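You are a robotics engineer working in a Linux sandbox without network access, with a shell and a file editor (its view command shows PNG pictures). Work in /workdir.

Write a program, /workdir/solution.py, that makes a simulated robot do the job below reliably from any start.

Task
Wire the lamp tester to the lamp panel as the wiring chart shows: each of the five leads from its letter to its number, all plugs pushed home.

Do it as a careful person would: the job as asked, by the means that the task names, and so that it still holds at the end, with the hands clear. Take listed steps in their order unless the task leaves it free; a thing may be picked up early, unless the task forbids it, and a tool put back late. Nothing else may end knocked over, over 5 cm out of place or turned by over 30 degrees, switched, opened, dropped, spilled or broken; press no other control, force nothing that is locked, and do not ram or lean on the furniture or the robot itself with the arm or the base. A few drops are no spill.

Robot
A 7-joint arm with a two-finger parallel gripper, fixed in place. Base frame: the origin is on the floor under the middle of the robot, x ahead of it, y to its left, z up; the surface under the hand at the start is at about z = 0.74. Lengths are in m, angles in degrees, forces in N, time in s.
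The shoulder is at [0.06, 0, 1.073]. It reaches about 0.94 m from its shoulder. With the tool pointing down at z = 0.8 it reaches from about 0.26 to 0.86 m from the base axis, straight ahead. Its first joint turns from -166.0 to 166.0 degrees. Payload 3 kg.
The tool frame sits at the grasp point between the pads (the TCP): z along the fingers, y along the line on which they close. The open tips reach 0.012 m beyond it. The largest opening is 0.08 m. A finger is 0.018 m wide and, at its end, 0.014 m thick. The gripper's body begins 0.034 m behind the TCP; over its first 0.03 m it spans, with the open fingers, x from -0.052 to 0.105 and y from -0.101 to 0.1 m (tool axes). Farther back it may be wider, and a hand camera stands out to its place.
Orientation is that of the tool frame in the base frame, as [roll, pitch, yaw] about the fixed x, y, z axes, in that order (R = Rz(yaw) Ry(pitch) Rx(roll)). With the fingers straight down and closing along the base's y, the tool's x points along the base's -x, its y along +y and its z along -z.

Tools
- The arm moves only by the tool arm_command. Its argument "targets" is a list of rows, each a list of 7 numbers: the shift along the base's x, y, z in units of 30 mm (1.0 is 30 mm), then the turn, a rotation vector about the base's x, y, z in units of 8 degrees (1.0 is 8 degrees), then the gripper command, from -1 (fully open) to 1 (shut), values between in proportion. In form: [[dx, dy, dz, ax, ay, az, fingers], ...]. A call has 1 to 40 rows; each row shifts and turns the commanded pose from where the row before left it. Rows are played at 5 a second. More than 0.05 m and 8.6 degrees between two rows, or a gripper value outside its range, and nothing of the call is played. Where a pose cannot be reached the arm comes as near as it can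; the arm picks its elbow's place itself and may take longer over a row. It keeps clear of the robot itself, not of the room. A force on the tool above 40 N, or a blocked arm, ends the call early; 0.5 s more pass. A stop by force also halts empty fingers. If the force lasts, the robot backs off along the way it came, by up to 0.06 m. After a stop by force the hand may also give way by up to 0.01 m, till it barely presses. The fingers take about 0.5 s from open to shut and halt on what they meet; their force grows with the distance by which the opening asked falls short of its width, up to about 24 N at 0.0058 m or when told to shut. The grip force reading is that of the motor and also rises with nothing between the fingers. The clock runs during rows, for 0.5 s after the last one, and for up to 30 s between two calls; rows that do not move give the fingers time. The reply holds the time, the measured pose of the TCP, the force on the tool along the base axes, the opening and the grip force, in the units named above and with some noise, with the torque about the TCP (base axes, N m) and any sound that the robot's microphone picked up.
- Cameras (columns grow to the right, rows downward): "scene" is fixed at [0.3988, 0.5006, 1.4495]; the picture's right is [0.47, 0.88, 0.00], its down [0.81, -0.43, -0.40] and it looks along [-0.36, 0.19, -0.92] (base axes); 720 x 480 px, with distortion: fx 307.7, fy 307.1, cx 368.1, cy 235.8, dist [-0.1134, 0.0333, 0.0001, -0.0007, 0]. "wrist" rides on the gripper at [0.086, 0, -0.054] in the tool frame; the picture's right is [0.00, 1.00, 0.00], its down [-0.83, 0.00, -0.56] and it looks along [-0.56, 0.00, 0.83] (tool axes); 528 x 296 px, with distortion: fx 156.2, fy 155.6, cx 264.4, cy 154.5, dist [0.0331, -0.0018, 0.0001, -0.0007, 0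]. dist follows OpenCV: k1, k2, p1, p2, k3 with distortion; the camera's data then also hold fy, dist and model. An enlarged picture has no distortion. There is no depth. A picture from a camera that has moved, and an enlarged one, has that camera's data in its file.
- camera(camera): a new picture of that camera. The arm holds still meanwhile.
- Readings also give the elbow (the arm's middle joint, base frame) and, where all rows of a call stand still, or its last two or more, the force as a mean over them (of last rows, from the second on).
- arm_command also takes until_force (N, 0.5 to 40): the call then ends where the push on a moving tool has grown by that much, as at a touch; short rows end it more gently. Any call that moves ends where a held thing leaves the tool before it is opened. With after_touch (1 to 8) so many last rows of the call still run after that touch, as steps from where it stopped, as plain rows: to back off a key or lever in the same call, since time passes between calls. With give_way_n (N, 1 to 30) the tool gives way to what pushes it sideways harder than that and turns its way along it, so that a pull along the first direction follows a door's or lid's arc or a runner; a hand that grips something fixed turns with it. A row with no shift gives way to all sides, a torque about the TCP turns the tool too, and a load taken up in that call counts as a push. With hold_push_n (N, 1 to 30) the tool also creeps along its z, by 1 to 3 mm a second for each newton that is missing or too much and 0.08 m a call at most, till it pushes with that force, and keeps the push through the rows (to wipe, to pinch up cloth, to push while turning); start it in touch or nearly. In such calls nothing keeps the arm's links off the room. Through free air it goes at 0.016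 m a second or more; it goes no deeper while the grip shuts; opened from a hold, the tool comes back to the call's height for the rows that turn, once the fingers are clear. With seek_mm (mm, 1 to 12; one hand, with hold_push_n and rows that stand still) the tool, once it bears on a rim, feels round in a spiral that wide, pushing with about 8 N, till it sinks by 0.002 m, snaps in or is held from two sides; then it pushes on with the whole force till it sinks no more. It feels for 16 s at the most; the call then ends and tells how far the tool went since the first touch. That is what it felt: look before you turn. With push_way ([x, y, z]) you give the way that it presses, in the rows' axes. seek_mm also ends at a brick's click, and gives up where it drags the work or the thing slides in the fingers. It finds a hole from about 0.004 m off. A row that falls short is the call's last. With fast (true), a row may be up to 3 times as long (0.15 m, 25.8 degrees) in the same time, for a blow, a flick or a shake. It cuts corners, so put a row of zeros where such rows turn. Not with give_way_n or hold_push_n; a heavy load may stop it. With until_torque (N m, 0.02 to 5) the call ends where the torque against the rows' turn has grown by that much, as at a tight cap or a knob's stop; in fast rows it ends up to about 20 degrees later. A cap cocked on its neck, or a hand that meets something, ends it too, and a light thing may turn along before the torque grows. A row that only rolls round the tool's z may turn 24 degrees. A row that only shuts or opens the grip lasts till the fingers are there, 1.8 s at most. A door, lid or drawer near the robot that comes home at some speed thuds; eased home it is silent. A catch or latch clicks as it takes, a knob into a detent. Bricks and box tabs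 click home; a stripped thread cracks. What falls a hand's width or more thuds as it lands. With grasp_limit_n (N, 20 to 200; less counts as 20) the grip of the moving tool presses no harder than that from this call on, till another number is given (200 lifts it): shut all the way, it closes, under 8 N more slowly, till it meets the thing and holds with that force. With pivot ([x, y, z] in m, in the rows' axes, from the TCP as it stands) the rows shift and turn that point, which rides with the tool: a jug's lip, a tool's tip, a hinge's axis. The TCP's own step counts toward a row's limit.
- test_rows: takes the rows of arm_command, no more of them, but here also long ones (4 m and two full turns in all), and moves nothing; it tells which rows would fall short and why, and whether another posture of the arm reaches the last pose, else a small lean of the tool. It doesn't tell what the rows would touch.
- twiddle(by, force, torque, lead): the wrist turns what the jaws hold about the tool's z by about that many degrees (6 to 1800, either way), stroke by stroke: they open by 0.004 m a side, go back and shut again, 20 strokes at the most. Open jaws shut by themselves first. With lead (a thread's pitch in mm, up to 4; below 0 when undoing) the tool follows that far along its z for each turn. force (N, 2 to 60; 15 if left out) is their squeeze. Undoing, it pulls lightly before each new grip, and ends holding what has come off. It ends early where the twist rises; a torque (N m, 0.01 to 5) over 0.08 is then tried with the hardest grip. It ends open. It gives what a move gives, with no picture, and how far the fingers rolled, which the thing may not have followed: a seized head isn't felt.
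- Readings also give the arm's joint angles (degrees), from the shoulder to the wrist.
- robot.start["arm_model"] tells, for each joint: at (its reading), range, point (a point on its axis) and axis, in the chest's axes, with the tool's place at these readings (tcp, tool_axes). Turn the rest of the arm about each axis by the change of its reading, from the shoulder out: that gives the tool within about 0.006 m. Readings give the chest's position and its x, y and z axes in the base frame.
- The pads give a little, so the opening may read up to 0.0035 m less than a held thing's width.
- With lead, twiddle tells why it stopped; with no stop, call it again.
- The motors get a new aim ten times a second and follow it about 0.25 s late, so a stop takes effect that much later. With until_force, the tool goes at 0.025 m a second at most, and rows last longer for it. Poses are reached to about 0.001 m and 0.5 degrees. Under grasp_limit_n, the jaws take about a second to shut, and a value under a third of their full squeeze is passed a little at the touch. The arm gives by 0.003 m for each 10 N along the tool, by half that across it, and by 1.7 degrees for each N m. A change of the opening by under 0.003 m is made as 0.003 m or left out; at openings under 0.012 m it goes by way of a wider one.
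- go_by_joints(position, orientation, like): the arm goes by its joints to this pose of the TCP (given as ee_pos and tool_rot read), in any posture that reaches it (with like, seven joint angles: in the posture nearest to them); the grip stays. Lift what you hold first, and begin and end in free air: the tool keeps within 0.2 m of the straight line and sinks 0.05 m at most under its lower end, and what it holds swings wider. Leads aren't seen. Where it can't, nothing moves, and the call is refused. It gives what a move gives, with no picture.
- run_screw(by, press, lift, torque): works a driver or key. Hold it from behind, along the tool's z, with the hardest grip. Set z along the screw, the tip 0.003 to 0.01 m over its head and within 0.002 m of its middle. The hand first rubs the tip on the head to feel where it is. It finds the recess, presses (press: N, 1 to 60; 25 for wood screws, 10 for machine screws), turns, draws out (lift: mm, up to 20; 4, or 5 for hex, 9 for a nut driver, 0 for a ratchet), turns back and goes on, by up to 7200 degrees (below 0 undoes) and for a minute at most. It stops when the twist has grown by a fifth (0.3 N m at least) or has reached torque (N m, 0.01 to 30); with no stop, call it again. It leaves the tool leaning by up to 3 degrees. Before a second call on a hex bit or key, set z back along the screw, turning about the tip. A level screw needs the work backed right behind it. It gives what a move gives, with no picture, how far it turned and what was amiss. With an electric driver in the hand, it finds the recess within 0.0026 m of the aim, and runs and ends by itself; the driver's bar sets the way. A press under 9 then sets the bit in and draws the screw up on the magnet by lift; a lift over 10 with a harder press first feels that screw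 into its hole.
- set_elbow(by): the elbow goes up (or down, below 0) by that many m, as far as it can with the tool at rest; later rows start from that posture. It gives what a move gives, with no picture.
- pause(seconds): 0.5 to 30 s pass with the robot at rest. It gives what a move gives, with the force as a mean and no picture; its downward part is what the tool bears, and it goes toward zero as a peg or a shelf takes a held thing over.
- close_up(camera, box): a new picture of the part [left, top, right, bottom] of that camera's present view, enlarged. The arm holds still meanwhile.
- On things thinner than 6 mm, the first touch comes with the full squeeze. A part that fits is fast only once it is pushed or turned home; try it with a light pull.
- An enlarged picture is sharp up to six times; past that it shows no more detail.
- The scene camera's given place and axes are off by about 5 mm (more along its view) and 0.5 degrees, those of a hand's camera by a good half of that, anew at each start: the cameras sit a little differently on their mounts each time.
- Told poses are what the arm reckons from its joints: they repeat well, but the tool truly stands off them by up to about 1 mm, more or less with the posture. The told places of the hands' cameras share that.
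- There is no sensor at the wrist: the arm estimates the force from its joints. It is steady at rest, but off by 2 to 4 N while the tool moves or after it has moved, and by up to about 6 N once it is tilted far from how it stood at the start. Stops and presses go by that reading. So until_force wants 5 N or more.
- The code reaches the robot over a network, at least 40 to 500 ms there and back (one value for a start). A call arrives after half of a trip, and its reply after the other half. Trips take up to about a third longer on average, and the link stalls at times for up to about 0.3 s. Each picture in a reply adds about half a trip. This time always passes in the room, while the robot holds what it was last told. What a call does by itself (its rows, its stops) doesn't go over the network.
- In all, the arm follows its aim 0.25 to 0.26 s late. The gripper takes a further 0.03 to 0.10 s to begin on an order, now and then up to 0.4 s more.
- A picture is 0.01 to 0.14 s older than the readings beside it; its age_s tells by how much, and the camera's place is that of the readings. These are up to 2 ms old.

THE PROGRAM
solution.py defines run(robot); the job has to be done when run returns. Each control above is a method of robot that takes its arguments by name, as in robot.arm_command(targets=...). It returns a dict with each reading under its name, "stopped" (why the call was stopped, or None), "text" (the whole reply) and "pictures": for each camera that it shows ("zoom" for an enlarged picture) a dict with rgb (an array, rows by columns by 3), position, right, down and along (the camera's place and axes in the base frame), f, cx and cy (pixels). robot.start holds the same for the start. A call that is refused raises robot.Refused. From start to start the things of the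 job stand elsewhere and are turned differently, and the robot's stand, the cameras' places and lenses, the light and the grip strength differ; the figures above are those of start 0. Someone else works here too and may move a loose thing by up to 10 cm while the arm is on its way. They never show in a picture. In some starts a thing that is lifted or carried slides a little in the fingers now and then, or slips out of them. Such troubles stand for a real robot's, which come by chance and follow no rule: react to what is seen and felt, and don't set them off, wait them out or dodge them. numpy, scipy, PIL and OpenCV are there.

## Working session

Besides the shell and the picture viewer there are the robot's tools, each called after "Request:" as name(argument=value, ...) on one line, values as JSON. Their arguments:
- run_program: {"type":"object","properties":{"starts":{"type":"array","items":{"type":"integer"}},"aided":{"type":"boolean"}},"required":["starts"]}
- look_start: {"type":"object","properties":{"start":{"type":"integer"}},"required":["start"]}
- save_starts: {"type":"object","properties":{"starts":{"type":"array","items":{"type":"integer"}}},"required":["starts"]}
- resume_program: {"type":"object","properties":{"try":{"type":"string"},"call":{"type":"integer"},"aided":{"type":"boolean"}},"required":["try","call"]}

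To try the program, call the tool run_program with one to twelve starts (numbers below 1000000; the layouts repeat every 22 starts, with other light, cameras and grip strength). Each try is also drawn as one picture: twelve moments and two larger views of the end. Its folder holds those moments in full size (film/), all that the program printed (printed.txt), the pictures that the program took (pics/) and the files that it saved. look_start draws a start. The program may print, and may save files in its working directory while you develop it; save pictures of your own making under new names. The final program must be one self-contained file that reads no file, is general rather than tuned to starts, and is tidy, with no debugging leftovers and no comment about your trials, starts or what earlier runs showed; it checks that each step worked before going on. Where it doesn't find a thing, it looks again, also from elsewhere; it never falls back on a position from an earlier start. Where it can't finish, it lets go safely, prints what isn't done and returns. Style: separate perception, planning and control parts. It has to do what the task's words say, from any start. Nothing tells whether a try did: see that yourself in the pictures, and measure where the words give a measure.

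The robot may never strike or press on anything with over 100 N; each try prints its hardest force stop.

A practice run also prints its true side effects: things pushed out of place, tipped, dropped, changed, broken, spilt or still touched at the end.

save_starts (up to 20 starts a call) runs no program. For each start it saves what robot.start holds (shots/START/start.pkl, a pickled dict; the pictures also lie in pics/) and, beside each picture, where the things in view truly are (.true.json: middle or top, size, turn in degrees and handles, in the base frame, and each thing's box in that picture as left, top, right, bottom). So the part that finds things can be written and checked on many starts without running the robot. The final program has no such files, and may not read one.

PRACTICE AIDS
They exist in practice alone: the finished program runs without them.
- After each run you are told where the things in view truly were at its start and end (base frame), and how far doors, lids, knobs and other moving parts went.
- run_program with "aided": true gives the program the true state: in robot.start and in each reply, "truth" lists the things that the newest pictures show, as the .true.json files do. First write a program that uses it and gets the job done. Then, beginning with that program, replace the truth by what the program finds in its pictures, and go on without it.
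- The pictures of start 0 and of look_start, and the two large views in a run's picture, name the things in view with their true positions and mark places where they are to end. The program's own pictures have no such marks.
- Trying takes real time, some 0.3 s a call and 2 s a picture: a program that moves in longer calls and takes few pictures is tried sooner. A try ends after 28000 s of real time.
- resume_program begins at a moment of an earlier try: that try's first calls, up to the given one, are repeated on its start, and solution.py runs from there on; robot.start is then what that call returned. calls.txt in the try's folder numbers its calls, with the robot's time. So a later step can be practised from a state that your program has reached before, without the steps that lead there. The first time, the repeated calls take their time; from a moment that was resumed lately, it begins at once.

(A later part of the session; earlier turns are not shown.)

```bash
cd /workdir && ls && wc -l src/*.py hook.py && cat src/00_head.py src/50_plan.py
```

```text
base.py
cam.py
dbg_tail.py
dev.py
e1.py
e2.py
e3.py
ed.py
ev.py
exp1.py
hook.py
lg.sh
lg2.sh
lib.py
mk.sh
mont.py
pics
runs
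shots
sol_keep.py
solution.py
src
src_015
src_019
src_022
src_023
start0
t1.py
t10.py
t11.py
t12.py
t13.py
t14.py
t15.py
t16.py
t17.py
t18.py
t19.py
t2.py
t20.py
t21.py
t22.py
t23.py
t24.py
t25.py
t26.py
t3.py
t4.py
t5.py
t6.py
t7.py
t8.py
t9.py
v
viz.py
   166 src/00_head.py
    98 src/10_view.py
   143 src/20_boxes.py
    83 src/30_chart.py
   234 src/40_leads.py
   120 src/45_plugs.py
   520 src/50_plan.py
   160 src/60_arm.py
   392 src/70_work.py
    88 hook.py
  2004 total
"""Wire the lamp tester to the lamp panel as the wiring chart shows.

The file has four parts: the shapes of the things, perception, planning and control.
Lengths are in metres and angles in degrees, in the base frame unless told otherwise.
"""
import re
from collections import Counter
from dataclasses import dataclass, replace
from functools import cache
from itertools import islice, permutations, product

import cv2
import numpy as np
from scipy import ndimage
from scipy.optimize import least_squares
from scipy.spatial.transform import Rotation

# ======================================================================================
# Shapes of the things
# ======================================================================================

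UP = np.array([0.0, 0.0, 1.0])
BENCH_Z = 0.74

BOX_LENGTH, BOX_DEPTH, BOX_HEIGHT = 0.204, 0.078, 0.086
SOCKET_PITCH, SOCKET_HEIGHT, RING_RADIUS = 0.038, 0.040, 0.009
SOCKET_OFFSETS = SOCKET_PITCH * np.arange(-2, 3)
LAMP_WIDTH, LAMP_LENGTH, LAMP_HEIGHT = 0.013, 0.060, 0.088

PLUG_RADIUS, BODY_HALF = 0.006, 0.014
PIN_RADIUS, PIN_END, BOOT_END = 0.0026, 0.024, -0.024
CORD_RADIUS, LEAD_LENGTH = 0.0016, 0.478
SAG_START, SAG_END = 0.048, 0.186
COLOURS = ("red", "yellow", "green", "blue", "white")

CAMERA_PLACE = np.array([0.086, 0.0, -0.054])


def level(heading):
    """The horizontal unit vector with that heading."""
    return np.array([np.cos(np.radians(heading)), np.sin(np.radians(heading)), 0.0])


def heading_of(vector):
    return float(np.degrees(np.arctan2(vector[1], vector[0])))


def wrap(angle):
    return (angle + 180.0) % 360.0 - 180.0


def block_corners(low, high):
    return np.array([[x, y, z] for x in (low[0], high[0]) for y in (low[1], high[1])
                     for z in (low[2], high[2])])


def finger_blocks(opening):
    """Each finger's pad and link, as the low and high corners of blocks in the tool frame."""
    blocks = []
    for side in (-1.0, 1.0):
        for wide, inner, outer, back, front in ((0.009, 0.0, 0.0145, -0.007, 0.012),
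                                                (0.0105, 0.008, 0.021, -0.016, -0.007),
                                                (0.0105, 0.008, 0.026, -0.034, -0.016)):
            span = sorted([side * (opening / 2 + inner), side * (opening / 2 + outer)])
            blocks.append((np.array([-wide, span[0], back]), np.array([wide, span[1], front])))
    return blocks


@dataclass(frozen=True)
class Frame:
    """The place of a thing and its axes, as columns. A plug's are its pin, its left and its up."""
    origin: np.ndarray
    axes: np.ndarray

    @classmethod
    def level(cls, origin, heading):
        return cls(origin, np.column_stack([level(heading), level(heading + 90.0), UP]))

    def at(self, local):
        return self.origin + np.asarray(local) @ self.axes.T

    def local(self, points):
        return (np.asarray(points) - self.origin) @ self.axes

    def carrying(self, inner):
        """A frame that is given within this one, as seen from the room."""
        return Frame(self.at(inner.origin), self.axes @ inner.axes)

    def holding(self, outer):
        """A frame of the room, as seen from within this one."""
        return Frame(self.local(outer.origin), self.axes.T @ outer.axes)


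@dataclass(frozen=True)
class Pose:
    """A pose of the TCP, the camera towards the heading.

    The fingers point down, tipped forward by tilt; the wrist then leans to the left by lean.
    The heading is not wrapped, so that it also tells which way round the wrist is turned.
    """
    position: np.ndarray
    heading: float
    tilt: float = 0.0
    lean: float = 0.0

    @property
    def axes(self):
        angles = [self.heading, 180.0 - self.lean, self.tilt]
        return Rotation.from_euler("ZXY", angles, degrees=True).as_matrix()

    @property
    def frame(self):
        return Frame(self.position, self.axes)

    def shifted(self, shift):
        return replace(self, position=self.position + shift)

    def towards(self, other, share):
        return Pose(*(mine + share * (theirs - mine) for mine, theirs in (
            (self.position, other.position), (self.heading, other.heading),
            (self.tilt, other.tilt), (self.lean, other.lean))))

    def placing(self, local, point):
        """The same orientation, with that point of the tool at this point of the room."""
        return replace(self, position=point - self.axes @ local)


@dataclass
class Box:
    """A box with five sockets: the middle socket, and the heading that leads into it."""
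    centre: np.ndarray
    heading: float

    @property
    def inward(self):
        return level(self.heading)

    @property
    def right(self):
        return level(self.heading - 90.0)

    def socket(self, index):
        return self.centre + SOCKET_OFFSETS[index] * self.right


@dataclass(eq=False)
class Socket:
    """A socket, the colour of the lead that belongs in it, and whether a plug sits in it."""
    name: str
    mouth: Frame
    colour: str
    filled: bool = False

    @property
    def heading(self):
        return heading_of(self.mouth.axes[:, 0])

    def plug(self, gap=0.0, roll=0.0):
        """Where a plug is that stands that far short of home."""
        axes = self.mouth.axes @ Rotation.from_euler("x", -roll, degrees=True).as_matrix()
        return Frame(self.mouth.at([-BODY_HALF - gap, 0.0, 0.0]), axes)


class Trouble(Exception):
    """A step did not work."""

# ======================================================================================
# Planning
# ======================================================================================

HAND_BLOCKS = [((-0.022, -0.103, -0.060), (0.022, 0.103, -0.034)),
               ((-0.031, -0.103, -0.110), (0.031, 0.103, -0.060)),
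               ((-0.053, -0.025, -0.081), (-0.022, 0.025, -0.045)),
               ((0.022, -0.018, -0.091), (0.111, 0.018, -0.051))]
TRAVEL_HEIGHT, CARRY_HEIGHT = 0.108, 0.072
LOW_TIPS, HIGH_TIPS, CORD_TIPS = 0.0012, 0.0044, 0.0004
OVERTRAVEL = 0.016
USUAL_TILT = 29.0
USUAL_HOLD = Pose(np.array([-0.006, 0.0, 0.0095]), 0.0, USUAL_TILT).frame.holding(Frame.level(np.zeros(3), 0.0))
DRAPE_KNEE, DRAPE_LEG = 0.075, 0.167
HANG_HEIGHT, LAY_RUN = 0.47, 0.12
TRAIL = np.array([0.0, -0.015, -0.03, -0.045])


@cache
def hand_points(opening):
    """Points all over the outside of the hand, in the tool frame."""
    points = []
    for low, high in finger_blocks(opening) + HAND_BLOCKS:
        spans = [np.linspace(a, b, int((b - a) / 0.006) + 2) for a, b in zip(low, high)]
        grid = np.reshape(np.meshgrid(*spans), (3, -1)).T
        points.append(grid[((grid == low) | (grid == high)).any(1)])
    return np.vstack(points)


def pad_drop(tilt):
    """How far the pads' lowest corner lies below the TCP."""
    return 0.012 * np.cos(np.radians(tilt)) + 0.009 * np.sin(np.radians(tilt))


def pad_span(tilt, height):
    """From where to where, ahead of the TCP, the pads reach within that height of their tips."""
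    sine, cosine = np.sin(np.radians(tilt)), np.cos(np.radians(tilt))
    corner = 0.012 * sine - 0.009 * cosine
    return corner - height * sine / cosine, corner + min(height * cosine / max(sine, 1e-6), 0.018 * cosine)


class Room:
    """The bench, the boxes and their sockets: what the hand must clear and where it can go."""

    def __init__(self, boxes, sockets, shoulder):
        self.boxes, self.sockets, self.shoulder = boxes, sockets, shoulder
        self.heading = boxes[0].heading + wrap(boxes[1].heading - boxes[0].heading) / 2
        self.front = Frame.level((boxes[0].centre + boxes[1].centre) / 2 - UP * SOCKET_HEIGHT, self.heading)
        self.bench = self.front.origin[2]

    @property
    def filled(self):
        return [socket for socket in self.sockets if socket.filled]

    @property
    def wired(self):
        """The colours of the leads that have both plugs in."""
        return [colour for colour in COLOURS if all(socket.filled for socket in self.ends(colour))]

    def ends(self, colour):
        return [socket for socket in self.sockets if socket.colour == colour]

    def partner(self, socket):
        return next(other for other in self.ends(socket.colour) if other is not socket)

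    def spot(self, right, out, height=0.0):
        """A point to the right of the boxes' middle, out from their fronts and above the bench."""
        return self.front.at([-out, -right, height])

    def right(self, point):
        return -self.front.local(point)[..., 1]

    def out(self, point):
        return -self.front.local(point)[..., 0]

    def raised(self, pose, height):
        return pose.shifted(UP * (self.bench + height - pose.position[2]))

    def unwound(self, heading, point):
        """That heading as the wrist must turn to it over the point."""
        least = heading_of(point) + 20.0
        return least + (heading - least) % 360.0

    def stretch(self, pose):
        """How far the wrist is from the shoulder in the pose."""
        tool = pose.axes[:, 2]
        flange = pose.position - 0.21 * tool - self.shoulder
        along = flange @ tool
        return np.hypot(along, np.linalg.norm(flange - along * tool) - 0.088)

    def reaches(self, pose):
        """Whether the arm is long enough for the pose and its wrist turns that far."""
        turn = pose.heading - heading_of(pose.position)
        return self.stretch(pose) < 0.713 and 44.0 - 0.4 * pose.tilt < turn < 375.0

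    def clearance(self, pose, opening, plugged):
        """How far the hand, coming down into the pose, stays from the boxes and from plugs in those sockets."""
        points = pose.frame.at(hand_points(round(opening, 3)))
        gaps = []
        for box in self.boxes:
            local = Frame.level(box.centre, box.heading).local(points)
            beyond = np.column_stack([-local[:, 0], np.abs(local[:, 1]) - BOX_LENGTH / 2,
                                      local[:, 2] - (LAMP_HEIGHT - SOCKET_HEIGHT)])
            gaps.append(beyond.max(1).min())
        for socket in plugged:
            local = socket.mouth.local(points)
            local[:, 2] = np.maximum(local[:, 2], 0.0)
            for length, radius in ((2 * BODY_HALF, PLUG_RADIUS), (BODY_HALF - BOOT_END, 0.003)):
                beside = local - np.outer(np.clip(local[:, 0], radius - length, 0.0), [1.0, 0.0, 0.0])
                gaps.append(np.linalg.norm(beside, axis=1).min() - radius + 0.001)
        return min(gaps)

    def free(self, pose, opening):
        """Whether the hand can come down into the pose and rise from it again."""
        return (self.reaches(pose) and self.stretch(self.raised(pose, TRAVEL_HEIGHT)) > 0.235
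                and self.clearance(pose, opening, self.filled) > 0.004)

    def leaning(self, pose_at):
        """The first pose in reach as the wrist leans more and more to either side, or None."""
        poses = (pose_at(side * lean) for lean in range(0, 29, 2) for side in (1.0, -1.0))
        return next((pose for pose in poses if self.reaches(pose)), None)

    def plugging(self, socket, held=USUAL_HOLD):
        """The pose that holds a plug home in the socket, leaning no more than the reach asks for."""
        pitch = np.degrees(np.arctan2(held.axes[2, 0], held.axes[0, 0]))
        heading = self.unwound(socket.heading, socket.mouth.origin)
        pushed = self.leaning(lambda lean: Pose(UP, heading, pitch, lean).placing(
            held.origin, socket.plug(-OVERTRAVEL).origin))
        return pushed and pushed.placing(held.origin, socket.plug().origin)

    def aloft(self, point, height, tilt):
        """The pose that high over the point, or as little to the left of it as the reach asks for."""
        for left in np.arange(0.0, 0.5, 0.02):
            position = self.spot(self.right(point) - left, self.out(point), height)
            pose = self.leaning(lambda lean: Pose(position, self.unwound(self.heading, position), tilt, lean))
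            if pose is not None:
                return pose
        raise Trouble("there is no room to lift the lead")

    def drape(self, colour):
        """The corners of the V in which a lead comes to lie once both its plugs are in."""
        first, second = [socket.mouth.origin for socket in self.ends(colour)]
        out = -level(self.heading)
        depth = np.sqrt(max(DRAPE_LEG ** 2 - ((second - first) ** 2).sum() / 4, 0.0))
        return np.array([first, first + DRAPE_KNEE * out, (first + second) / 2 + (DRAPE_KNEE + depth) * out,
                         second + DRAPE_KNEE * out, second])

    def drape_gaps(self, bench, colours):
        """How far each cell of a map lies outside the Vs of those leads."""
        inside = np.zeros(bench.sheet.shape, np.uint8)
        for colour in colours:
            cv2.fillPoly(inside, [np.round(bench.sheet.cells(self.drape(colour))).astype(np.int32)], 1)
        return bench.distances(inside > 0)

    def snugness(self, bench, cord_gaps, trails, sockets):
        """From 0 to 1 for each row of points, how near plugged cords or plugs in those sockets come to it."""
        gaps = bench.read(cord_gaps, trails)
        for socket in sockets:
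            ahead, aside, _ = np.moveaxis(socket.mouth.local(trails), -1, 0)
            gaps = np.minimum(gaps, np.hypot(aside, np.maximum(-ahead - 0.05, 0.0)) - 0.012)
        return ramp(-gaps.min(-1), -0.035, -0.018)

    def is_cramped(self, socket):
        """Whether the hand has to lean so far at the socket that other plugs would be in its way."""
        pose, others = self.plugging(socket), [other for other in self.sockets if other is not socket]
        return pose is not None and self.clearance(pose, 0.02, others) < 0.004


@dataclass
class Grasp:
    """A way to take hold of a lead at or near one of its plugs.

    The open fingers come down at entry and slide from there to pose, which pushes crossing
    cords and neighbours off the plug. lying is where the plug is taken to be once the pads have lined it up,
    or once its cord is drawn straight. It is drawn back by draw before it is lifted. along is
    how far along the cord the fingers are from the plug, or 0 where they take the plug itself.
    """
    plug: Plug
    entry: Pose
    pose: Pose
    opening: float
    lying: Frame
    draw: float
    cost: float
    along: float = 0.0

    @property
    def on_cord(self):
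        return self.along > 0.0
< truncated lines 423-513 >
        cost = (1.5 * self.clutter(self.cord_layers, point, pose.heading, tilt, opening, CORD_TIPS)
                + self.repetition(pose) + 0.3 + 0.002 * index + 0.004 * tilt + 10.0 * opening)
        return Grasp(plug, pose, pose, opening, Frame.level(point + length * level(heading), heading), 0.008, cost, along)

    def in_room(self, grasps):
        for grasp in sorted(grasps, key=lambda grasp: grasp.cost):
            if (self.room.free(grasp.pose, grasp.opening) and self.room.free(grasp.entry, grasp.opening)
                    and (grasp.on_cord or self.room.out(grasp.lying.at([PIN_END, 0.0, 0.0])) > -0.003)):
                yield grasp

    def for_plugging(self, socket, most_turn):
        """Grasps from which the plug can go into the socket with no more than that turn, best first."""
        ways = [(offset, 0.0) for offset in (-0.0035, -0.006, -0.0085, -0.011)]
        ways += [(-0.006, slide) for slide in (0.01, 0.017, 0.024, 0.031, 0.042, 0.054)]
        grasps = [self.on_body(offset, skew, tilt, tips, slide=slide, cost=12.0 * abs(offset + 0.006)
                               + 0.006 * abs(tilt - USUAL_TILT) + 0.1 * (slide > 0.0) + 5.0 * slide)
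                  for offset, slide in ways for skew in range(-36, 37, 12)
                  for tilt in (22.0, USUAL_TILT, 38.0) for tips in (LOW_TIPS, HIGH_TIPS)]
        for grasp in self.in_room(grasps):
            end = self.room.plugging(socket, grasp.held)
            if end is not None and abs(end.heading - grasp.pose.heading) < most_turn:
                yield grasp

    def for_carrying(self):
        """Grasps by which the plug can be laid elsewhere, best first."""
        return self.in_room(self.on_body(offset, skew + flip, tilt, tips, 0.5 + 10.0 * abs(offset + 0.003)
                                         + 0.002 * tilt + 0.0005 * flip)
                            for offset in (-0.011, -0.006, 0.0, 0.006, 0.011) for skew in (-20, 0, 20)
                            for flip in (0, 180) for tilt in (0.0, 25.0) for tips in (LOW_TIPS, HIGH_TIPS))

    def for_dragging(self):
        """Grasps on the cord, by which the plug can be drawn out from under other leads: the best at each place."""
        bench = self.bench
        lying = ((bench.read(bench.hanging[self.plug.colour], self.cord) < 0.01)
                 | (np.arange(len(self.cord)) < 12)) & (bench.read(bench.distances(~bench.top), self.cord) > 0.008)
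        for index, flip in product(range(2, len(self.cord) - 2, 2), (0, 180)):
            if lying[index]:
                yield from islice(self.in_room(self.on_cord(index, flip + skew, tilt)
                                               for skew in (0, -30, 30) for tilt in (0.0, 25.0)), 1)


@dataclass
class Job:
    """A plug and the socket that it is to go into.

    other_end is where the lead's other plug is, if that is known. With afresh, the whole lead
    is lifted clear on the way and laid back on top of the others.
    """
    plug: Plug
    socket: Socket
    other_end: Frame | None
    afresh: bool

    @property
    def most_turn(self):
        return 360.0 if self.afresh else 130.0


class Spots:
    """The places where a plug may be left, so that it can be plugged in from there."""

    def __init__(self, room, bench, job):
        self.room, self.bench, self.job = room, bench, job
        colour = job.plug.colour
        barred = bench.opened(bench.foreign | ~bench.top, 0.002)
        others = np.max([lead for other, lead in bench.leads.items() if other != colour], axis=0)
        self.space = bench.distances(barred | bench.opened((others > 0.5) | ~bench.seen, 0.002))
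        self.safety, self.crowded = bench.distances(barred), bench.distances(bench.foreign) < 0.03
        self.cord_gaps = bench.cord_gaps(colour)
        self.by_plugs = bench.distances(bench.opened(others > 0.5, 0.009)) < 0.015
        self.left_edge, self.front_edge = room.right(bench.points[bench.top]).min(), room.out(bench.points[bench.top]).max()
        self.cover = ramp(-room.drape_gaps(bench, room.wired), -0.055, -0.02)
        centres = np.array([room.spot(right, out, PLUG_RADIUS) for right in np.arange(-0.21, 0.225, 0.01)
                            for out in np.arange(0.06, 0.295, 0.01)])
        self.centres = centres[bench.read(self.safety, centres) > 0.025]

    def badness(self, centres, pointing):
        """How badly plugs would lie there: close to other things, or where plugged cords come to lie."""
        bench = self.bench
        gaps = np.min([bench.read(self.space, centres + ahead * pointing) for ahead in (-0.025, -0.008, 0.008)], 0)
        trails = centres[:, None] + TRAIL[:, None] * pointing[:, None]
        snug = np.maximum(self.room.snugness(bench, self.cord_gaps, trails, self.room.filled),
                          bench.read(self.cover, centres))
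        return 40.0 * np.maximum(0.028 - gaps, 0.0) + 0.5 * snug

    def costs(self, grasp, centres, headings):
        """A good spot is clear and near. On the way the hand crosses no plugged cord, sweeps no plug along
        and stays over the bench. The less sure a grasp is to hold just one lead, the shorter the way has to be.
        """
        room, bench, plug, start = self.room, self.bench, grasp.plug, grasp.pose.position
        pointing = np.column_stack([np.cos(np.radians(headings)), np.sin(np.radians(headings)), 0.0 * headings])
        hands = centres + grasp.lying.local(start)[0] * pointing
        ways = start + (hands - start)[:, None] * np.linspace(0.0, 1.1, 70)[:, None]
        tracks = plug.centre + (centres - plug.centre)[:, None] * np.linspace(0.1, 1.0, 20)[:, None]
        travel = np.linalg.norm(hands - start, axis=1)
        astray = np.max([room.right(hands) - max(room.right(start), BOX_LENGTH + 0.02),
                         min(room.right(start), self.left_edge + 0.04) - room.right(hands),
                         room.out(hands) - self.front_edge, bench.read(self.crowded, hands),
                         ramp(grasp.cost, 1.5, 2.5) * (travel - 0.08), 0.0 * travel], axis=0)
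        costs = (self.badness(centres, pointing) + 1.5 * np.linalg.norm(centres - plug.centre, axis=1)
                 + 0.001 * np.abs(wrap(headings - plug.heading)) + 0.003 * np.abs(wrap(headings - room.heading))
                 + 1.2 * bench.read(self.cord_gaps < 0.003, ways).max(1) + 100.0 * astray
                 + 0.6 * grasp.on_cord * bench.read(self.by_plugs, np.hstack([ways, tracks])).max(1))
        return costs if self.job.other_end is None else costs + self.other_end_costs(grasp, centres, hands, travel)

    def other_end_costs(self, grasp, centres, hands, travel):
        """A plugged end must not be pulled tight. A loose one is drawn along, and has to lie well too.

        A loose lead is best pulled by its bend, as cord beyond the fingers would buckle.
        If much of its cord came to hang over the bench's edge, it would slide off.
        """
        room, other = self.room, self.job.other_end
        span = np.linalg.norm(other.origin - hands, axis=1)
        slack = LEAD_LENGTH - grasp.along - span
        costs = 0.3 * ((room.right(centres) - room.right(other.origin))
                       * (room.right(grasp.plug.centre) - room.right(other.origin)) < 0.0)
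        if any(socket.filled for socket in room.ends(grasp.plug.colour)):
            return costs + 2.0 * np.maximum(0.2 - slack, 0.0) + 100.0 * np.maximum(0.1 - slack, 0.0)
        pointing = (other.origin - hands) / span[:, None]
        twins = other.origin + pointing * np.minimum(slack - 0.012, 0.0)[:, None]
        drawn = slack < 0.0
        beside = np.maximum(0.04 - np.linalg.norm(twins - centres, axis=1), 0.0) * np.where(drawn, 10.0, 40.0)
        beyond = max(abs(LEAD_LENGTH / 2 - grasp.along) - 0.015, 0.0)
        overhang = LEAD_LENGTH + room.out(centres) + room.out(twins) - 2.0 * self.front_edge
        return (costs + 25.0 * travel * beyond + beside + 0.7 * self.badness(twins, pointing)
                + 5.0 * np.maximum(overhang - 0.08, 0.0) + 100.0 * np.maximum(overhang - 0.16, 0.0)
                + 100.0 * (drawn & (self.bench.read(self.safety, twins) < 0.025)))

    def best(self, grasp):
        """The whole cost of moving the plug by this grasp, the grasp and the pose to let go in; or None."""
        room, plug, centres = self.room, grasp.plug, self.centres
        centres = centres[np.linalg.norm(plug.centre - centres, axis=1) > 0.03]
        if grasp.on_cord:
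            pulled = np.degrees(np.arctan2(*(plug.centre - centres)[:, 1::-1].T))
            usable = np.abs(wrap(pulled - heading_of(plug.centre - grasp.pose.position))) < 60.0
            centres, headings = centres[usable], pulled[usable]
        else:
            centres, headings = np.repeat(centres, 3, 0), room.heading + np.tile([-20.0, 0.0, 20.0], len(centres))
        costs = self.costs(grasp, centres, headings) if len(centres) else np.zeros(0)
        height = grasp.pose.position[2] - room.bench + (0.006 if grasp.on_cord else 0.001)
        for n in np.argsort(costs)[:100]:
            turn = wrap(headings[n] - heading_of(grasp.lying.axes[:, 0]))
            pose = replace(grasp.pose, heading=grasp.pose.heading + turn).placing(grasp.held.origin, centres[n])
            pose = room.raised(pose, height)
            again = Pose(centres[n] + 0.01 * UP, room.unwound(headings[n], centres[n]), USUAL_TILT)
            if costs[n] < 5.0 and room.free(pose, grasp.opening) and room.free(again, 0.02):
                return grasp.cost + costs[n], grasp, pose
        return None

    def landing(self):
        """The clearest place to let the far plug of a hanging lead down on, with its cord leading towards the socket."""
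        room, socket = self.room, self.job.socket
        heading = room.heading + 65.0
        centres = self.centres[room.out(self.centres) > 0.235]
        pointing = np.tile(level(heading), (len(centres), 1))
        lengths = np.linalg.norm(centres - LAY_RUN * pointing - socket.mouth.origin, axis=1) + LAY_RUN
        costs = (self.badness(centres, pointing) + self.badness(centres - 0.03 * pointing, pointing)
                 + 10.0 * np.maximum(lengths - LEAD_LENGTH + 0.02, 0.0) + 3.0 * np.abs(room.out(centres) - 0.27)
                 + 3.0 * np.abs(room.right(socket.mouth.origin) - room.right(centres) - 0.22))
        return Frame.level(centres[np.argmin(costs)], heading)

    def moves(self, grasps):
        return list(filter(None, map(self.best, grasps)))


class Planner:
    """Chooses what to do next, and remembers what has not worked."""

    def __init__(self, room):
        self.room = room
        self.tried, self.attempts, self.phantoms, self.moved = [], [], [], Counter()
        self.cramped = [socket for socket in room.sockets if room.is_cramped(socket)]

    @property
    def begun(self):
        """The colours of the leads that have just one plug in."""
        return {socket.colour for socket in self.room.filled} - set(self.room.wired)

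    def trust(self, plug):
        """How sure it is that a plug lies there, given the close looks that have not shown one."""
        return plug.score - 0.2 * plug.count_in(self.phantoms)

    def is_sure(self, job):
        """Whether the job's plug is seen clearly, and no lead that is begun would have to wait for it."""
        return self.trust(job.plug) > 0.65 and (not self.begun or job.plug.colour in self.begun)

    def loose_plugs(self, bench):
        """For each lead that is not done, those of its plugs that are seen on the bench."""
        counts = Counter(socket.colour for socket in self.room.sockets if not socket.filled)
        return {colour: sorted((plug for plug in bench.plugs(colour) if self.trust(plug) > 0.15),
                               key=lambda plug: 0.03 * plug.count_in(self.attempts) - self.trust(plug))[:count]
                for colour, count in counts.items()}

    def next_end(self, bench, plugs):
        """The cost and the job of going on with a lead. A loose one is laid afresh and goes to the panel first."""
        room, options = self.room, []
        tester, panel = room.ends(plugs[0].colour)
        socket = tester if panel.filled else panel
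        partner = room.partner(socket)
        for plug in plugs:
            twin = next((other.frame for other in plugs if other is not plug), None)
            job = Job(plug, socket, partner.plug() if partner.filled else twin, not partner.filled)
            direct = next(Grasps(room, bench, plug, self.tried).for_plugging(socket, job.most_turn), None)
            cost = min(direct.cost if direct else np.inf, 1.5) + 0.4 * plug.count_in(self.attempts)
            options.append((cost - 20.0 * (socket in self.cramped) - 10.0 * partner.filled, job))
        return min(options, key=lambda option: option[0])

    def next_job(self, bench):
        """Goes on with the first lead of the order in which the fewest cords come to lie over loose plugs."""
        room = self.room
        loose = {colour: plugs for colour, plugs in self.loose_plugs(bench).items() if plugs}
        starts = {colour: self.next_end(bench, plugs) for colour, plugs in loose.items()}
        shades = {colour: ramp(-room.drape_gaps(bench, [colour]), -0.04, -0.015) for colour in COLOURS}
        cover = {(colour, later): bench.read(shades[colour], [plug.centre for plug in loose[later]]).sum()
                 for colour, later in product(COLOURS, loose)}

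        def cost(order):
            covers = [sum(cover[colour, later] for colour in (*room.wired, *order[:n])) for n, later in enumerate(order)]
            return starts[order[0]][0] + sum(0.4 * covered + 0.1 * covered ** 2 for covered in covers)
        return starts[min(permutations(loose), key=cost)[0]][1] if loose else None

    def ways(self, job, bench, near, plug):
        """Grasps for the job, best first, each with the pose to leave the plug in, or None to plug it in.

        bench is the view of the whole bench and near is the close one. plug is what that showed,
        or None; then the lead can still be taken by its cord.
        """
        room = self.room
        wide, ways, grasps = Grasps(room, bench, job.plug, self.tried), [], []
        if plug is not None:
            again = Grasps(room, bench, replace(plug, centre=bench.shown(plug.centre)), self.tried)
            wide = again if len(again.cord) > len(wide.cord) - 4 else wide
            close = Grasps(room, near, plug, self.tried)
            grasps = [*islice(close.for_carrying(), 12), *close.for_dragging()]
            ways = [(grasp.cost, grasp, None) for grasp in islice(close.for_plugging(job.socket, job.most_turn), 12)]
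        grasps = [grasp for grasp in (*grasps, *wide.for_dragging()) if plug or grasp.cost < 1.5]
        ways += [(cost + 0.15 * self.moved[job.plug.colour], grasp, pose)
                 for cost, grasp, pose in Spots(room, bench, job).moves(grasps)]
        return [(grasp, pose) for _, grasp, pose in sorted(ways, key=lambda way: way[0])]
```

```bash
cd /workdir && cat src/60_arm.py && cat hook.py lg2.sh mk.sh
```

```text
# ======================================================================================
# Control
# ======================================================================================

class Arm:
    """Moves the tool through poses, works the fingers and takes pictures."""

    def __init__(self, robot):
        self.robot = robot
        self.reply = robot.start
        self.opening = float(robot.start["width"])
        self.mount = np.zeros(6)
        self.sounds = []
        self.shoulder = np.add(robot.start["chest position"], robot.start["arm_model"]["point"][1])
        self.lens = robot.start["pictures"]["wrist"]
        self.camera_in_tool = self.frame.holding(camera_frame(self.lens))
        self.tool_in_camera = camera_frame(self.lens).holding(self.frame)
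        azimuth = heading_of(self.position)
        heading = azimuth + (heading_of(self.axes[:, 0]) - azimuth - 40.0) % 360.0 + 40.0
        self.pose = Pose(self.position, heading)
        self.aim = (self.position, self.pose.axes)

    @property
    def position(self):
        return np.array(self.reply["ee_pos"], float)

    @property
    def axes(self):
        return Rotation.from_euler("xyz", self.reply["tool_rot"], degrees=True).as_matrix()

    @property
    def frame(self):
        return Frame(self.position, self.axes)

    @property
    def width(self):
        return float(self.reply["width"])

    @property
    def force(self):
        return np.array(self.reply["ft_force"], float)

    def row(self, shift=(0.0, 0.0, 0.0), turn=(0.0, 0.0, 0.0)):
        grip = float(np.clip(1.0 - self.opening / 0.04, -1.0, 1.0))
        return [*map(float, np.divide(shift, 0.03)), *map(float, np.divide(turn, 8.0)), grip]

    def steps(self, poses, stride, turn):
        """The poses that the rows end in, on the way through the given ones."""
        steps, last = [], self.pose
        for pose in poses:
            angle = np.linalg.norm([pose.heading - last.heading, pose.tilt - last.tilt,
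                                    pose.lean - last.lean])
            distance = np.linalg.norm(pose.position - last.position)
            count = int(max(1, np.ceil(distance / stride), np.ceil(angle / turn)))
            steps += [last.towards(pose, (n + 1) / count) for n in range(count)]
            last = pose
        return steps

    def rows(self, steps):
        rows, (position, axes) = [], self.aim
        for step in steps:
            turn = Rotation.from_matrix(step.axes @ axes.T).as_rotvec(degrees=True)
            rows.append(self.row(step.position - position, turn))
            position, axes = step.position, step.axes
        return rows

    def send(self, rows, **options):
        self.reply = self.robot.arm_command(targets=rows, **options)
        if self.reply.get("heard"):
            self.sounds += re.findall("[a-z]+", str(self.reply["heard"]))

    def heard(self, sound):
        """Whether that sound was heard since it was last asked for."""
        count = len(self.sounds)
        self.sounds = [other for other in self.sounds if other != sound]
        return len(self.sounds) < count

    def in_reach(self, *poses):
        rows = self.rows(self.steps(poses, 0.06, 20.0))
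        return len(rows) <= 40 and "every row is in reach" in self.robot.test_rows(targets=rows)["text"]

    def move(self, *poses, stride=0.03, turn=6.5, **options):
        """Goes through the poses; tells whether it got to the last without being stopped."""
        steps = self.steps(poses, stride, turn)
        for first in range(0, len(steps), 40):
            part = steps[first:first + 40]
            self.send(self.rows(part), **options)
            if self.reply["stopped"] or "out of reach" in self.reply["text"]:
                self.take_over(part)
                return False
            self.pose, self.aim = part[-1], (part[-1].position, part[-1].axes)
        return True

    def take_over(self, steps):
        """Goes on from where the tool truly is, after a move that fell short."""
        def miss(step):
            return (np.linalg.norm(step.position - self.position)
                    + 0.1 * np.linalg.norm(step.axes - self.axes))
        self.pose = replace(min([self.pose, *steps], key=miss), position=self.position)
        self.aim = (self.position, self.axes)

    def go(self, *poses, **options):
        if not self.move(*poses, **options):
            raise Trouble(f"the arm fell short: {self.reply['stopped'] or 'out of reach'}")

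    def settle(self):
        """Takes out what is left between the pose asked and the pose reached, in free air."""
        for _ in range(4):
            shift = np.linalg.norm(self.pose.position - self.position)
            turn = np.degrees(Rotation.from_matrix(self.pose.axes @ self.axes.T).magnitude())
            if shift < 0.0004 and turn < 0.5:
                return
            if shift > 0.04 or turn > 30.0:
                break
            self.aim = (self.position, self.axes)
            count = int(max(shift / 0.02, turn / 6.0)) + 1
            row = np.array(self.rows([self.pose])[0])
            row[:6] *= 0.85 / count
            self.send([row.tolist()] * count + [self.row()])
            self.aim = (self.pose.position, self.pose.axes)
        if np.linalg.norm(self.pose.position - self.position) > 0.002:
            raise Trouble("the arm is held off its aim")

    def ease(self):
        """Takes the aim back to where the tool is, so that it no longer presses."""
        self.move(replace(self.pose, position=self.position))

    def rest(self):
        self.send([self.row()])

    def grip(self, opening):
        """Opens or shuts the fingers. A jolt halts them; then they are told once more."""
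        if opening != self.opening:
            self.opening = opening
            self.rest()
            if self.reply["stopped"]:
                self.take_over([])
                self.rest()

    def look(self, points=None):
        """A view from the hand camera, enlarged as far as still shows all the points."""
        self.rest()
        if points is None:
            picture = self.robot.camera(camera="wrist")["pictures"]["wrist"]
        else:
            picture = self.robot.close_up(camera="wrist", box=self.zoom_box(points))["pictures"]["zoom"]
        return View(picture, self.mount, (camera_frame(picture).carrying(self.tool_in_camera), self.width))

    def zoom_box(self, points):
        camera = self.frame.carrying(self.camera_in_tool)
        told = dict(self.lens, position=camera.origin, **dict(zip(("right", "down", "along"), camera.axes.T)))
        size = np.array(self.lens["rgb"].shape[1::-1])
        pixels = np.clip(View(told, self.mount).pixels(points), 0, size)
        low, high = pixels.min(0), pixels.max(0)
        half = size / 2 * np.clip(((high - low) / size).max(), 1 / 6, 1.0)
        middle = np.clip((low + high) / 2, half, size - half)
        return [int(round(edge)) for edge in (*(middle - half), *(middle + half))]




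# ---------------- development logging ----------------
import pickle as _pk, time as _time, builtins as _b
np.set_printoptions(suppress=True,precision=1,linewidth=200)
_D={'gauge':[],'maps':[],'misc':[]}; _S={}
def _log(*a):
    arm=_S.get('arm'); n=_S.get('n',0)
    with open('log.txt','a') as f: _b.print(f"[{n} {arm.reply['clock'] if arm else 0:.0f}s]",*a,file=f)
def print(*a):
    _log('PRINT',*a,'w',_S.get('w')); _b.print(*a)
def _wrap(owner,name,after=None,before=None):
    f=owner[name] if isinstance(owner,dict) else getattr(owner,name)
    def g(*a,**k):
        if before: before(*a,**k)
        r=f(*a,**k)
        if after: after(r,*a,**k)
        return r
    if isinstance(owner,dict): owner[name]=g
    else: setattr(owner,name,g)
class _R:
    def __init__(s,r): s._r=r
    def __getattr__(s,k):
        v=getattr(s._r,k)
        if k in('start','Refused'): return v
        def g(**kw):
            _S['n']=_S.get('n',0)+1; r=v(**kw)
            if r.get('truth'): _S['truth']=r['truth']
            if k=='arm_command' and (r['stopped'] or r.get('heard') or 'out of reach' in r['text']):
                _log('   cmd',{a:b for a,b in kw.items() if a!='targets'},'stop:',(r['stopped'] or '')[:70 if '40 N' not in (r['stopped'] or '') else 400],'heard:',r.get('heard'),'REACH' if 'out of reach' in r['text'] else '','F',r['ft_force'],'w',r['width'])
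            return r
        return g
def _sd(p):
    r=_S['room']; return f"({r.right(p)*1000+113:.0f},{r.out(p)*1000:.0f})"
def _pl(p): return f"{p.colour}{_sd(p.centre)}h{wrap(p.heading-135):.0f}s{p.score:.2f}"
def _true(colour,centre):
    T=[t for t in _S.get('truth',[]) if t['name']==colour+' plug']
    return min(T,key=lambda t:np.linalg.norm(t['centre']-centre)) if T else None
def _gr(g): return f"{'CORD' if g.on_cord else 'body'} cost {g.cost:.2f} skew {wrap(g.pose.heading-g.plug.heading):.0f} tilt {g.pose.tilt:.0f} off {(g.pose.position-g.plug.centre)@level(g.plug.heading)*1000:.1f} tips {(g.pose.position[2]-pad_drop(g.pose.tilt)-_S['room'].bench)*1000:.1f}"
def _map(m,plugs,tag):
    im=np.clip(m.rgb,0,255).astype(np.uint8).copy()
    for p in plugs:
        c=m.sheet.cells(p.at(np.array([-.014,.014,.024,.014,-.014]),np.array([-.006,-.006,0,.006,.006])))
        cv2.polylines(im,[np.round(c*16).astype(np.int32)],True,(255,0,255),1,cv2.LINE_AA,4)
    cv2.imwrite(f"{tag}{_S['n']:03d}.png",im[:,:,::-1])
_wrap(Arm,'__init__',lambda r,s,*a:_S.update(arm=s))
_wrap(Room,'__init__',lambda r,s,*a:(_S.update(room=s),_D.update(boxes=[(b.centre,b.heading) for b in s.boxes],mount=_S['arm'].mount),_log('boxes',[(b.centre*1000,round(b.heading,2)) for b in s.boxes],_S['arm'].mount*1000)))
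_wrap(globals(),'read_chart',lambda r,v,l:(_D['misc'].append(('chart',v.picture)),_log('chart',r)))
_wrap(globals(),'socket_labels',lambda r,v,b:_D['misc'].append(('front',v.picture)))
_wrap(BenchMap,'__init__',lambda r,s,v,sh,room,*a:_D['maps'].append((_S['n'],v.picture,(v.hand[0].origin,v.hand[0].axes,v.hand[1]),(sh.middle,sh.right,sh.up,sh.half,sh.cell),[k.filled for k in room.sockets],s.hue,_S.get('truth'))))
def _job(r,pl,bench,*a):
    P=[p for c in COLOURS for p in bench.plugs(c)]; _map(bench,P,'s')
    _log('SURVEY',' '.join(_pl(p).replace(p.colour,p.colour[0]) for p in P))
    if r: _log('JOB',_pl(r.plug),r.socket.name if r.socket else 'CLEAR')
_wrap(Planner,'next_job',_job)
def _close(r,s,plug,*a):
    if r[1] is None: _map(r[0],[],'c'); _log(' close None'); return
    _map(r[0],[r[1]],'c'); t=_true(plug.colour,r[1].centre)
    _log(' close',_pl(r[1]),t and (Frame.level(r[1].centre,r[1].heading).local(t['centre'])*1000,round((t['yaw']-r[1].heading)%180-90),t['tilt']))
_wrap(Wiring,'close_look',_close)
_wrap(Wiring,'take',lambda r,s,g:_log(' took w',s.arm.width,'off',(s.arm.position-g.pose.position)*1000,'F',s.arm.force),lambda s,g:_log(' grasp',_gr(g),'slide %.0f'%(np.linalg.norm(g.entry.position-g.pose.position)*1000),'draw',g.draw))
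_wrap(Wiring,'check_hold',before=lambda s,*a:_S.update(w=s.arm.width))
_wrap(globals(),'top_colours',lambda r,v,p,b,f:b<0.001 and _log(' alone',Counter(colour_of(x)[0] for x in r).most_common(3)))
_wrap(Wiring,'move_plug',before=lambda s,g,p:_log(' MOVE to',_sd(p.frame.at(g.held.origin)),'turn',round(p.heading-g.pose.heading)))
def _fit(r,s,spans):
    pl=s.moved(r[0]); c=colour_of(top_colours(s.view,pl,.002,.012)); t=_true(c,pl.origin)
    _D['gauge'].append((_S['n'],s.view.picture,s.expected.origin,s.expected.axes,spans,r,t))
    _log(' gauge',r[0]*[1e3,1e3,1e3,1,1],round(r[1],2),c,'truth',t and (s.expected.local(t['centre'])*1000,round((t['yaw']-135)%180-90),t['tilt']))
_wrap(PlugGauge,'fit',_fit)
def _push(r,s,sock,held,**k):
    _log(' push',r,'lean',s.arm.pose.lean,'plug-home',sock.plug().local(s.arm.frame.at(held.origin))*1000,'w',s.arm.width,'F',s.arm.force)
_wrap(Wiring,'insert',_push)
_wrap(Wiring,'push_again',lambda r,s,k,g:_log(' AGAIN',k.name,g,k.filled))
_wrap(Wiring,'inspect',lambda r,s:_log('INSPECT',r))
_run=run
def run(robot):
    t=_time.time()
    try: _run(_R(robot))
    finally:
        _pk.dump(_D,open('D.pkl','wb')); _log('END real',round(_time.time()-t))
        if 'room' in _S: _b.print('filled',sum(k.filled for k in _S['room'].sockets),'calls',_S['n'],'real',round(_time.time()-t))
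def _film(tag):
    if _S.get('film',0)>0:
        r=_S['arm'].robot.camera(camera='scene'); cv2.imwrite(f"f{_S['n']:03d}.png",r['pictures']['scene']['rgb'][:,:,::-1])
        _log('  film',_sd(_S['arm'].position),round(_S['arm'].position[2]-.74,3),[(t['name'][0],_sd(np.array(t['centre'])),round(t['centre'][2]-.74,3)) for t in _S.get('truth',[]) if t['name']==tag+' plug'])
_wrap(Wiring,'lay_afresh',before=lambda s,g,l:(_log(' LAY to',_sd(l.origin)),_S.update(film=FILM)),after=lambda *a:_S.update(film=0))
_wrap(Wiring,'carry',lambda r,s,g,*a:_film(g.plug.colour))
FILM=1
# one line per step
awk -v a=${2:-0} -v b=${3:-99999} '{n=substr($1,2)+0; if(n>=a&&n<=b) print}' runs/$1/log.txt | python3 -c "
import sys,re
out=''
for l in sys.stdin:
    m=re.match(r'\[(\d+) \d+s\]\s+(.*)',l)
    if not m: continue
    n,t=m.groups()
    if t.startswith('JOB'): out+='\n'+n+' '+re.sub(r'socket (\d) of the (.).*',r'\2\1',t[4:])
    elif t.startswith('grasp'):
        g=re.match(r'grasp (\w+) cost (\S+) skew (\S+) tilt (\S+) off (\S+) tips (\S+) slide (\S+)',t).groups()
        out+=' | %s c%s k%s t%s o%.0f%s%s'%(g[0][0],g[1],g[2],g[3],float(g[4]),' HI' if float(g[5])>3 else '',' sl'+g[6] if g[6]!='0' else '')
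    elif t.startswith('LAY'): out+=' L'+t.split()[2]
    elif t.startswith('MOVE'): out+=' ->'+t.split()[2]
    elif t.startswith('PRINT'): out+=' !!'+t[6:].replace('Trying again: ','')[:44]
    elif t.startswith('cmd') and re.search('heard: .*(pop|thud)',t): out+=' ['+re.search('heard: (.*?) +F ',t).group(1)+n+']'
    elif t.startswith('push False'): out+=' PUSHFAIL'
    elif t.startswith(('INSPECT','AGAIN')): out+=' '+t[:40]
print(out.strip())"
cat src/*.py > lib.py
cat lib.py hook.py > solution.py
```

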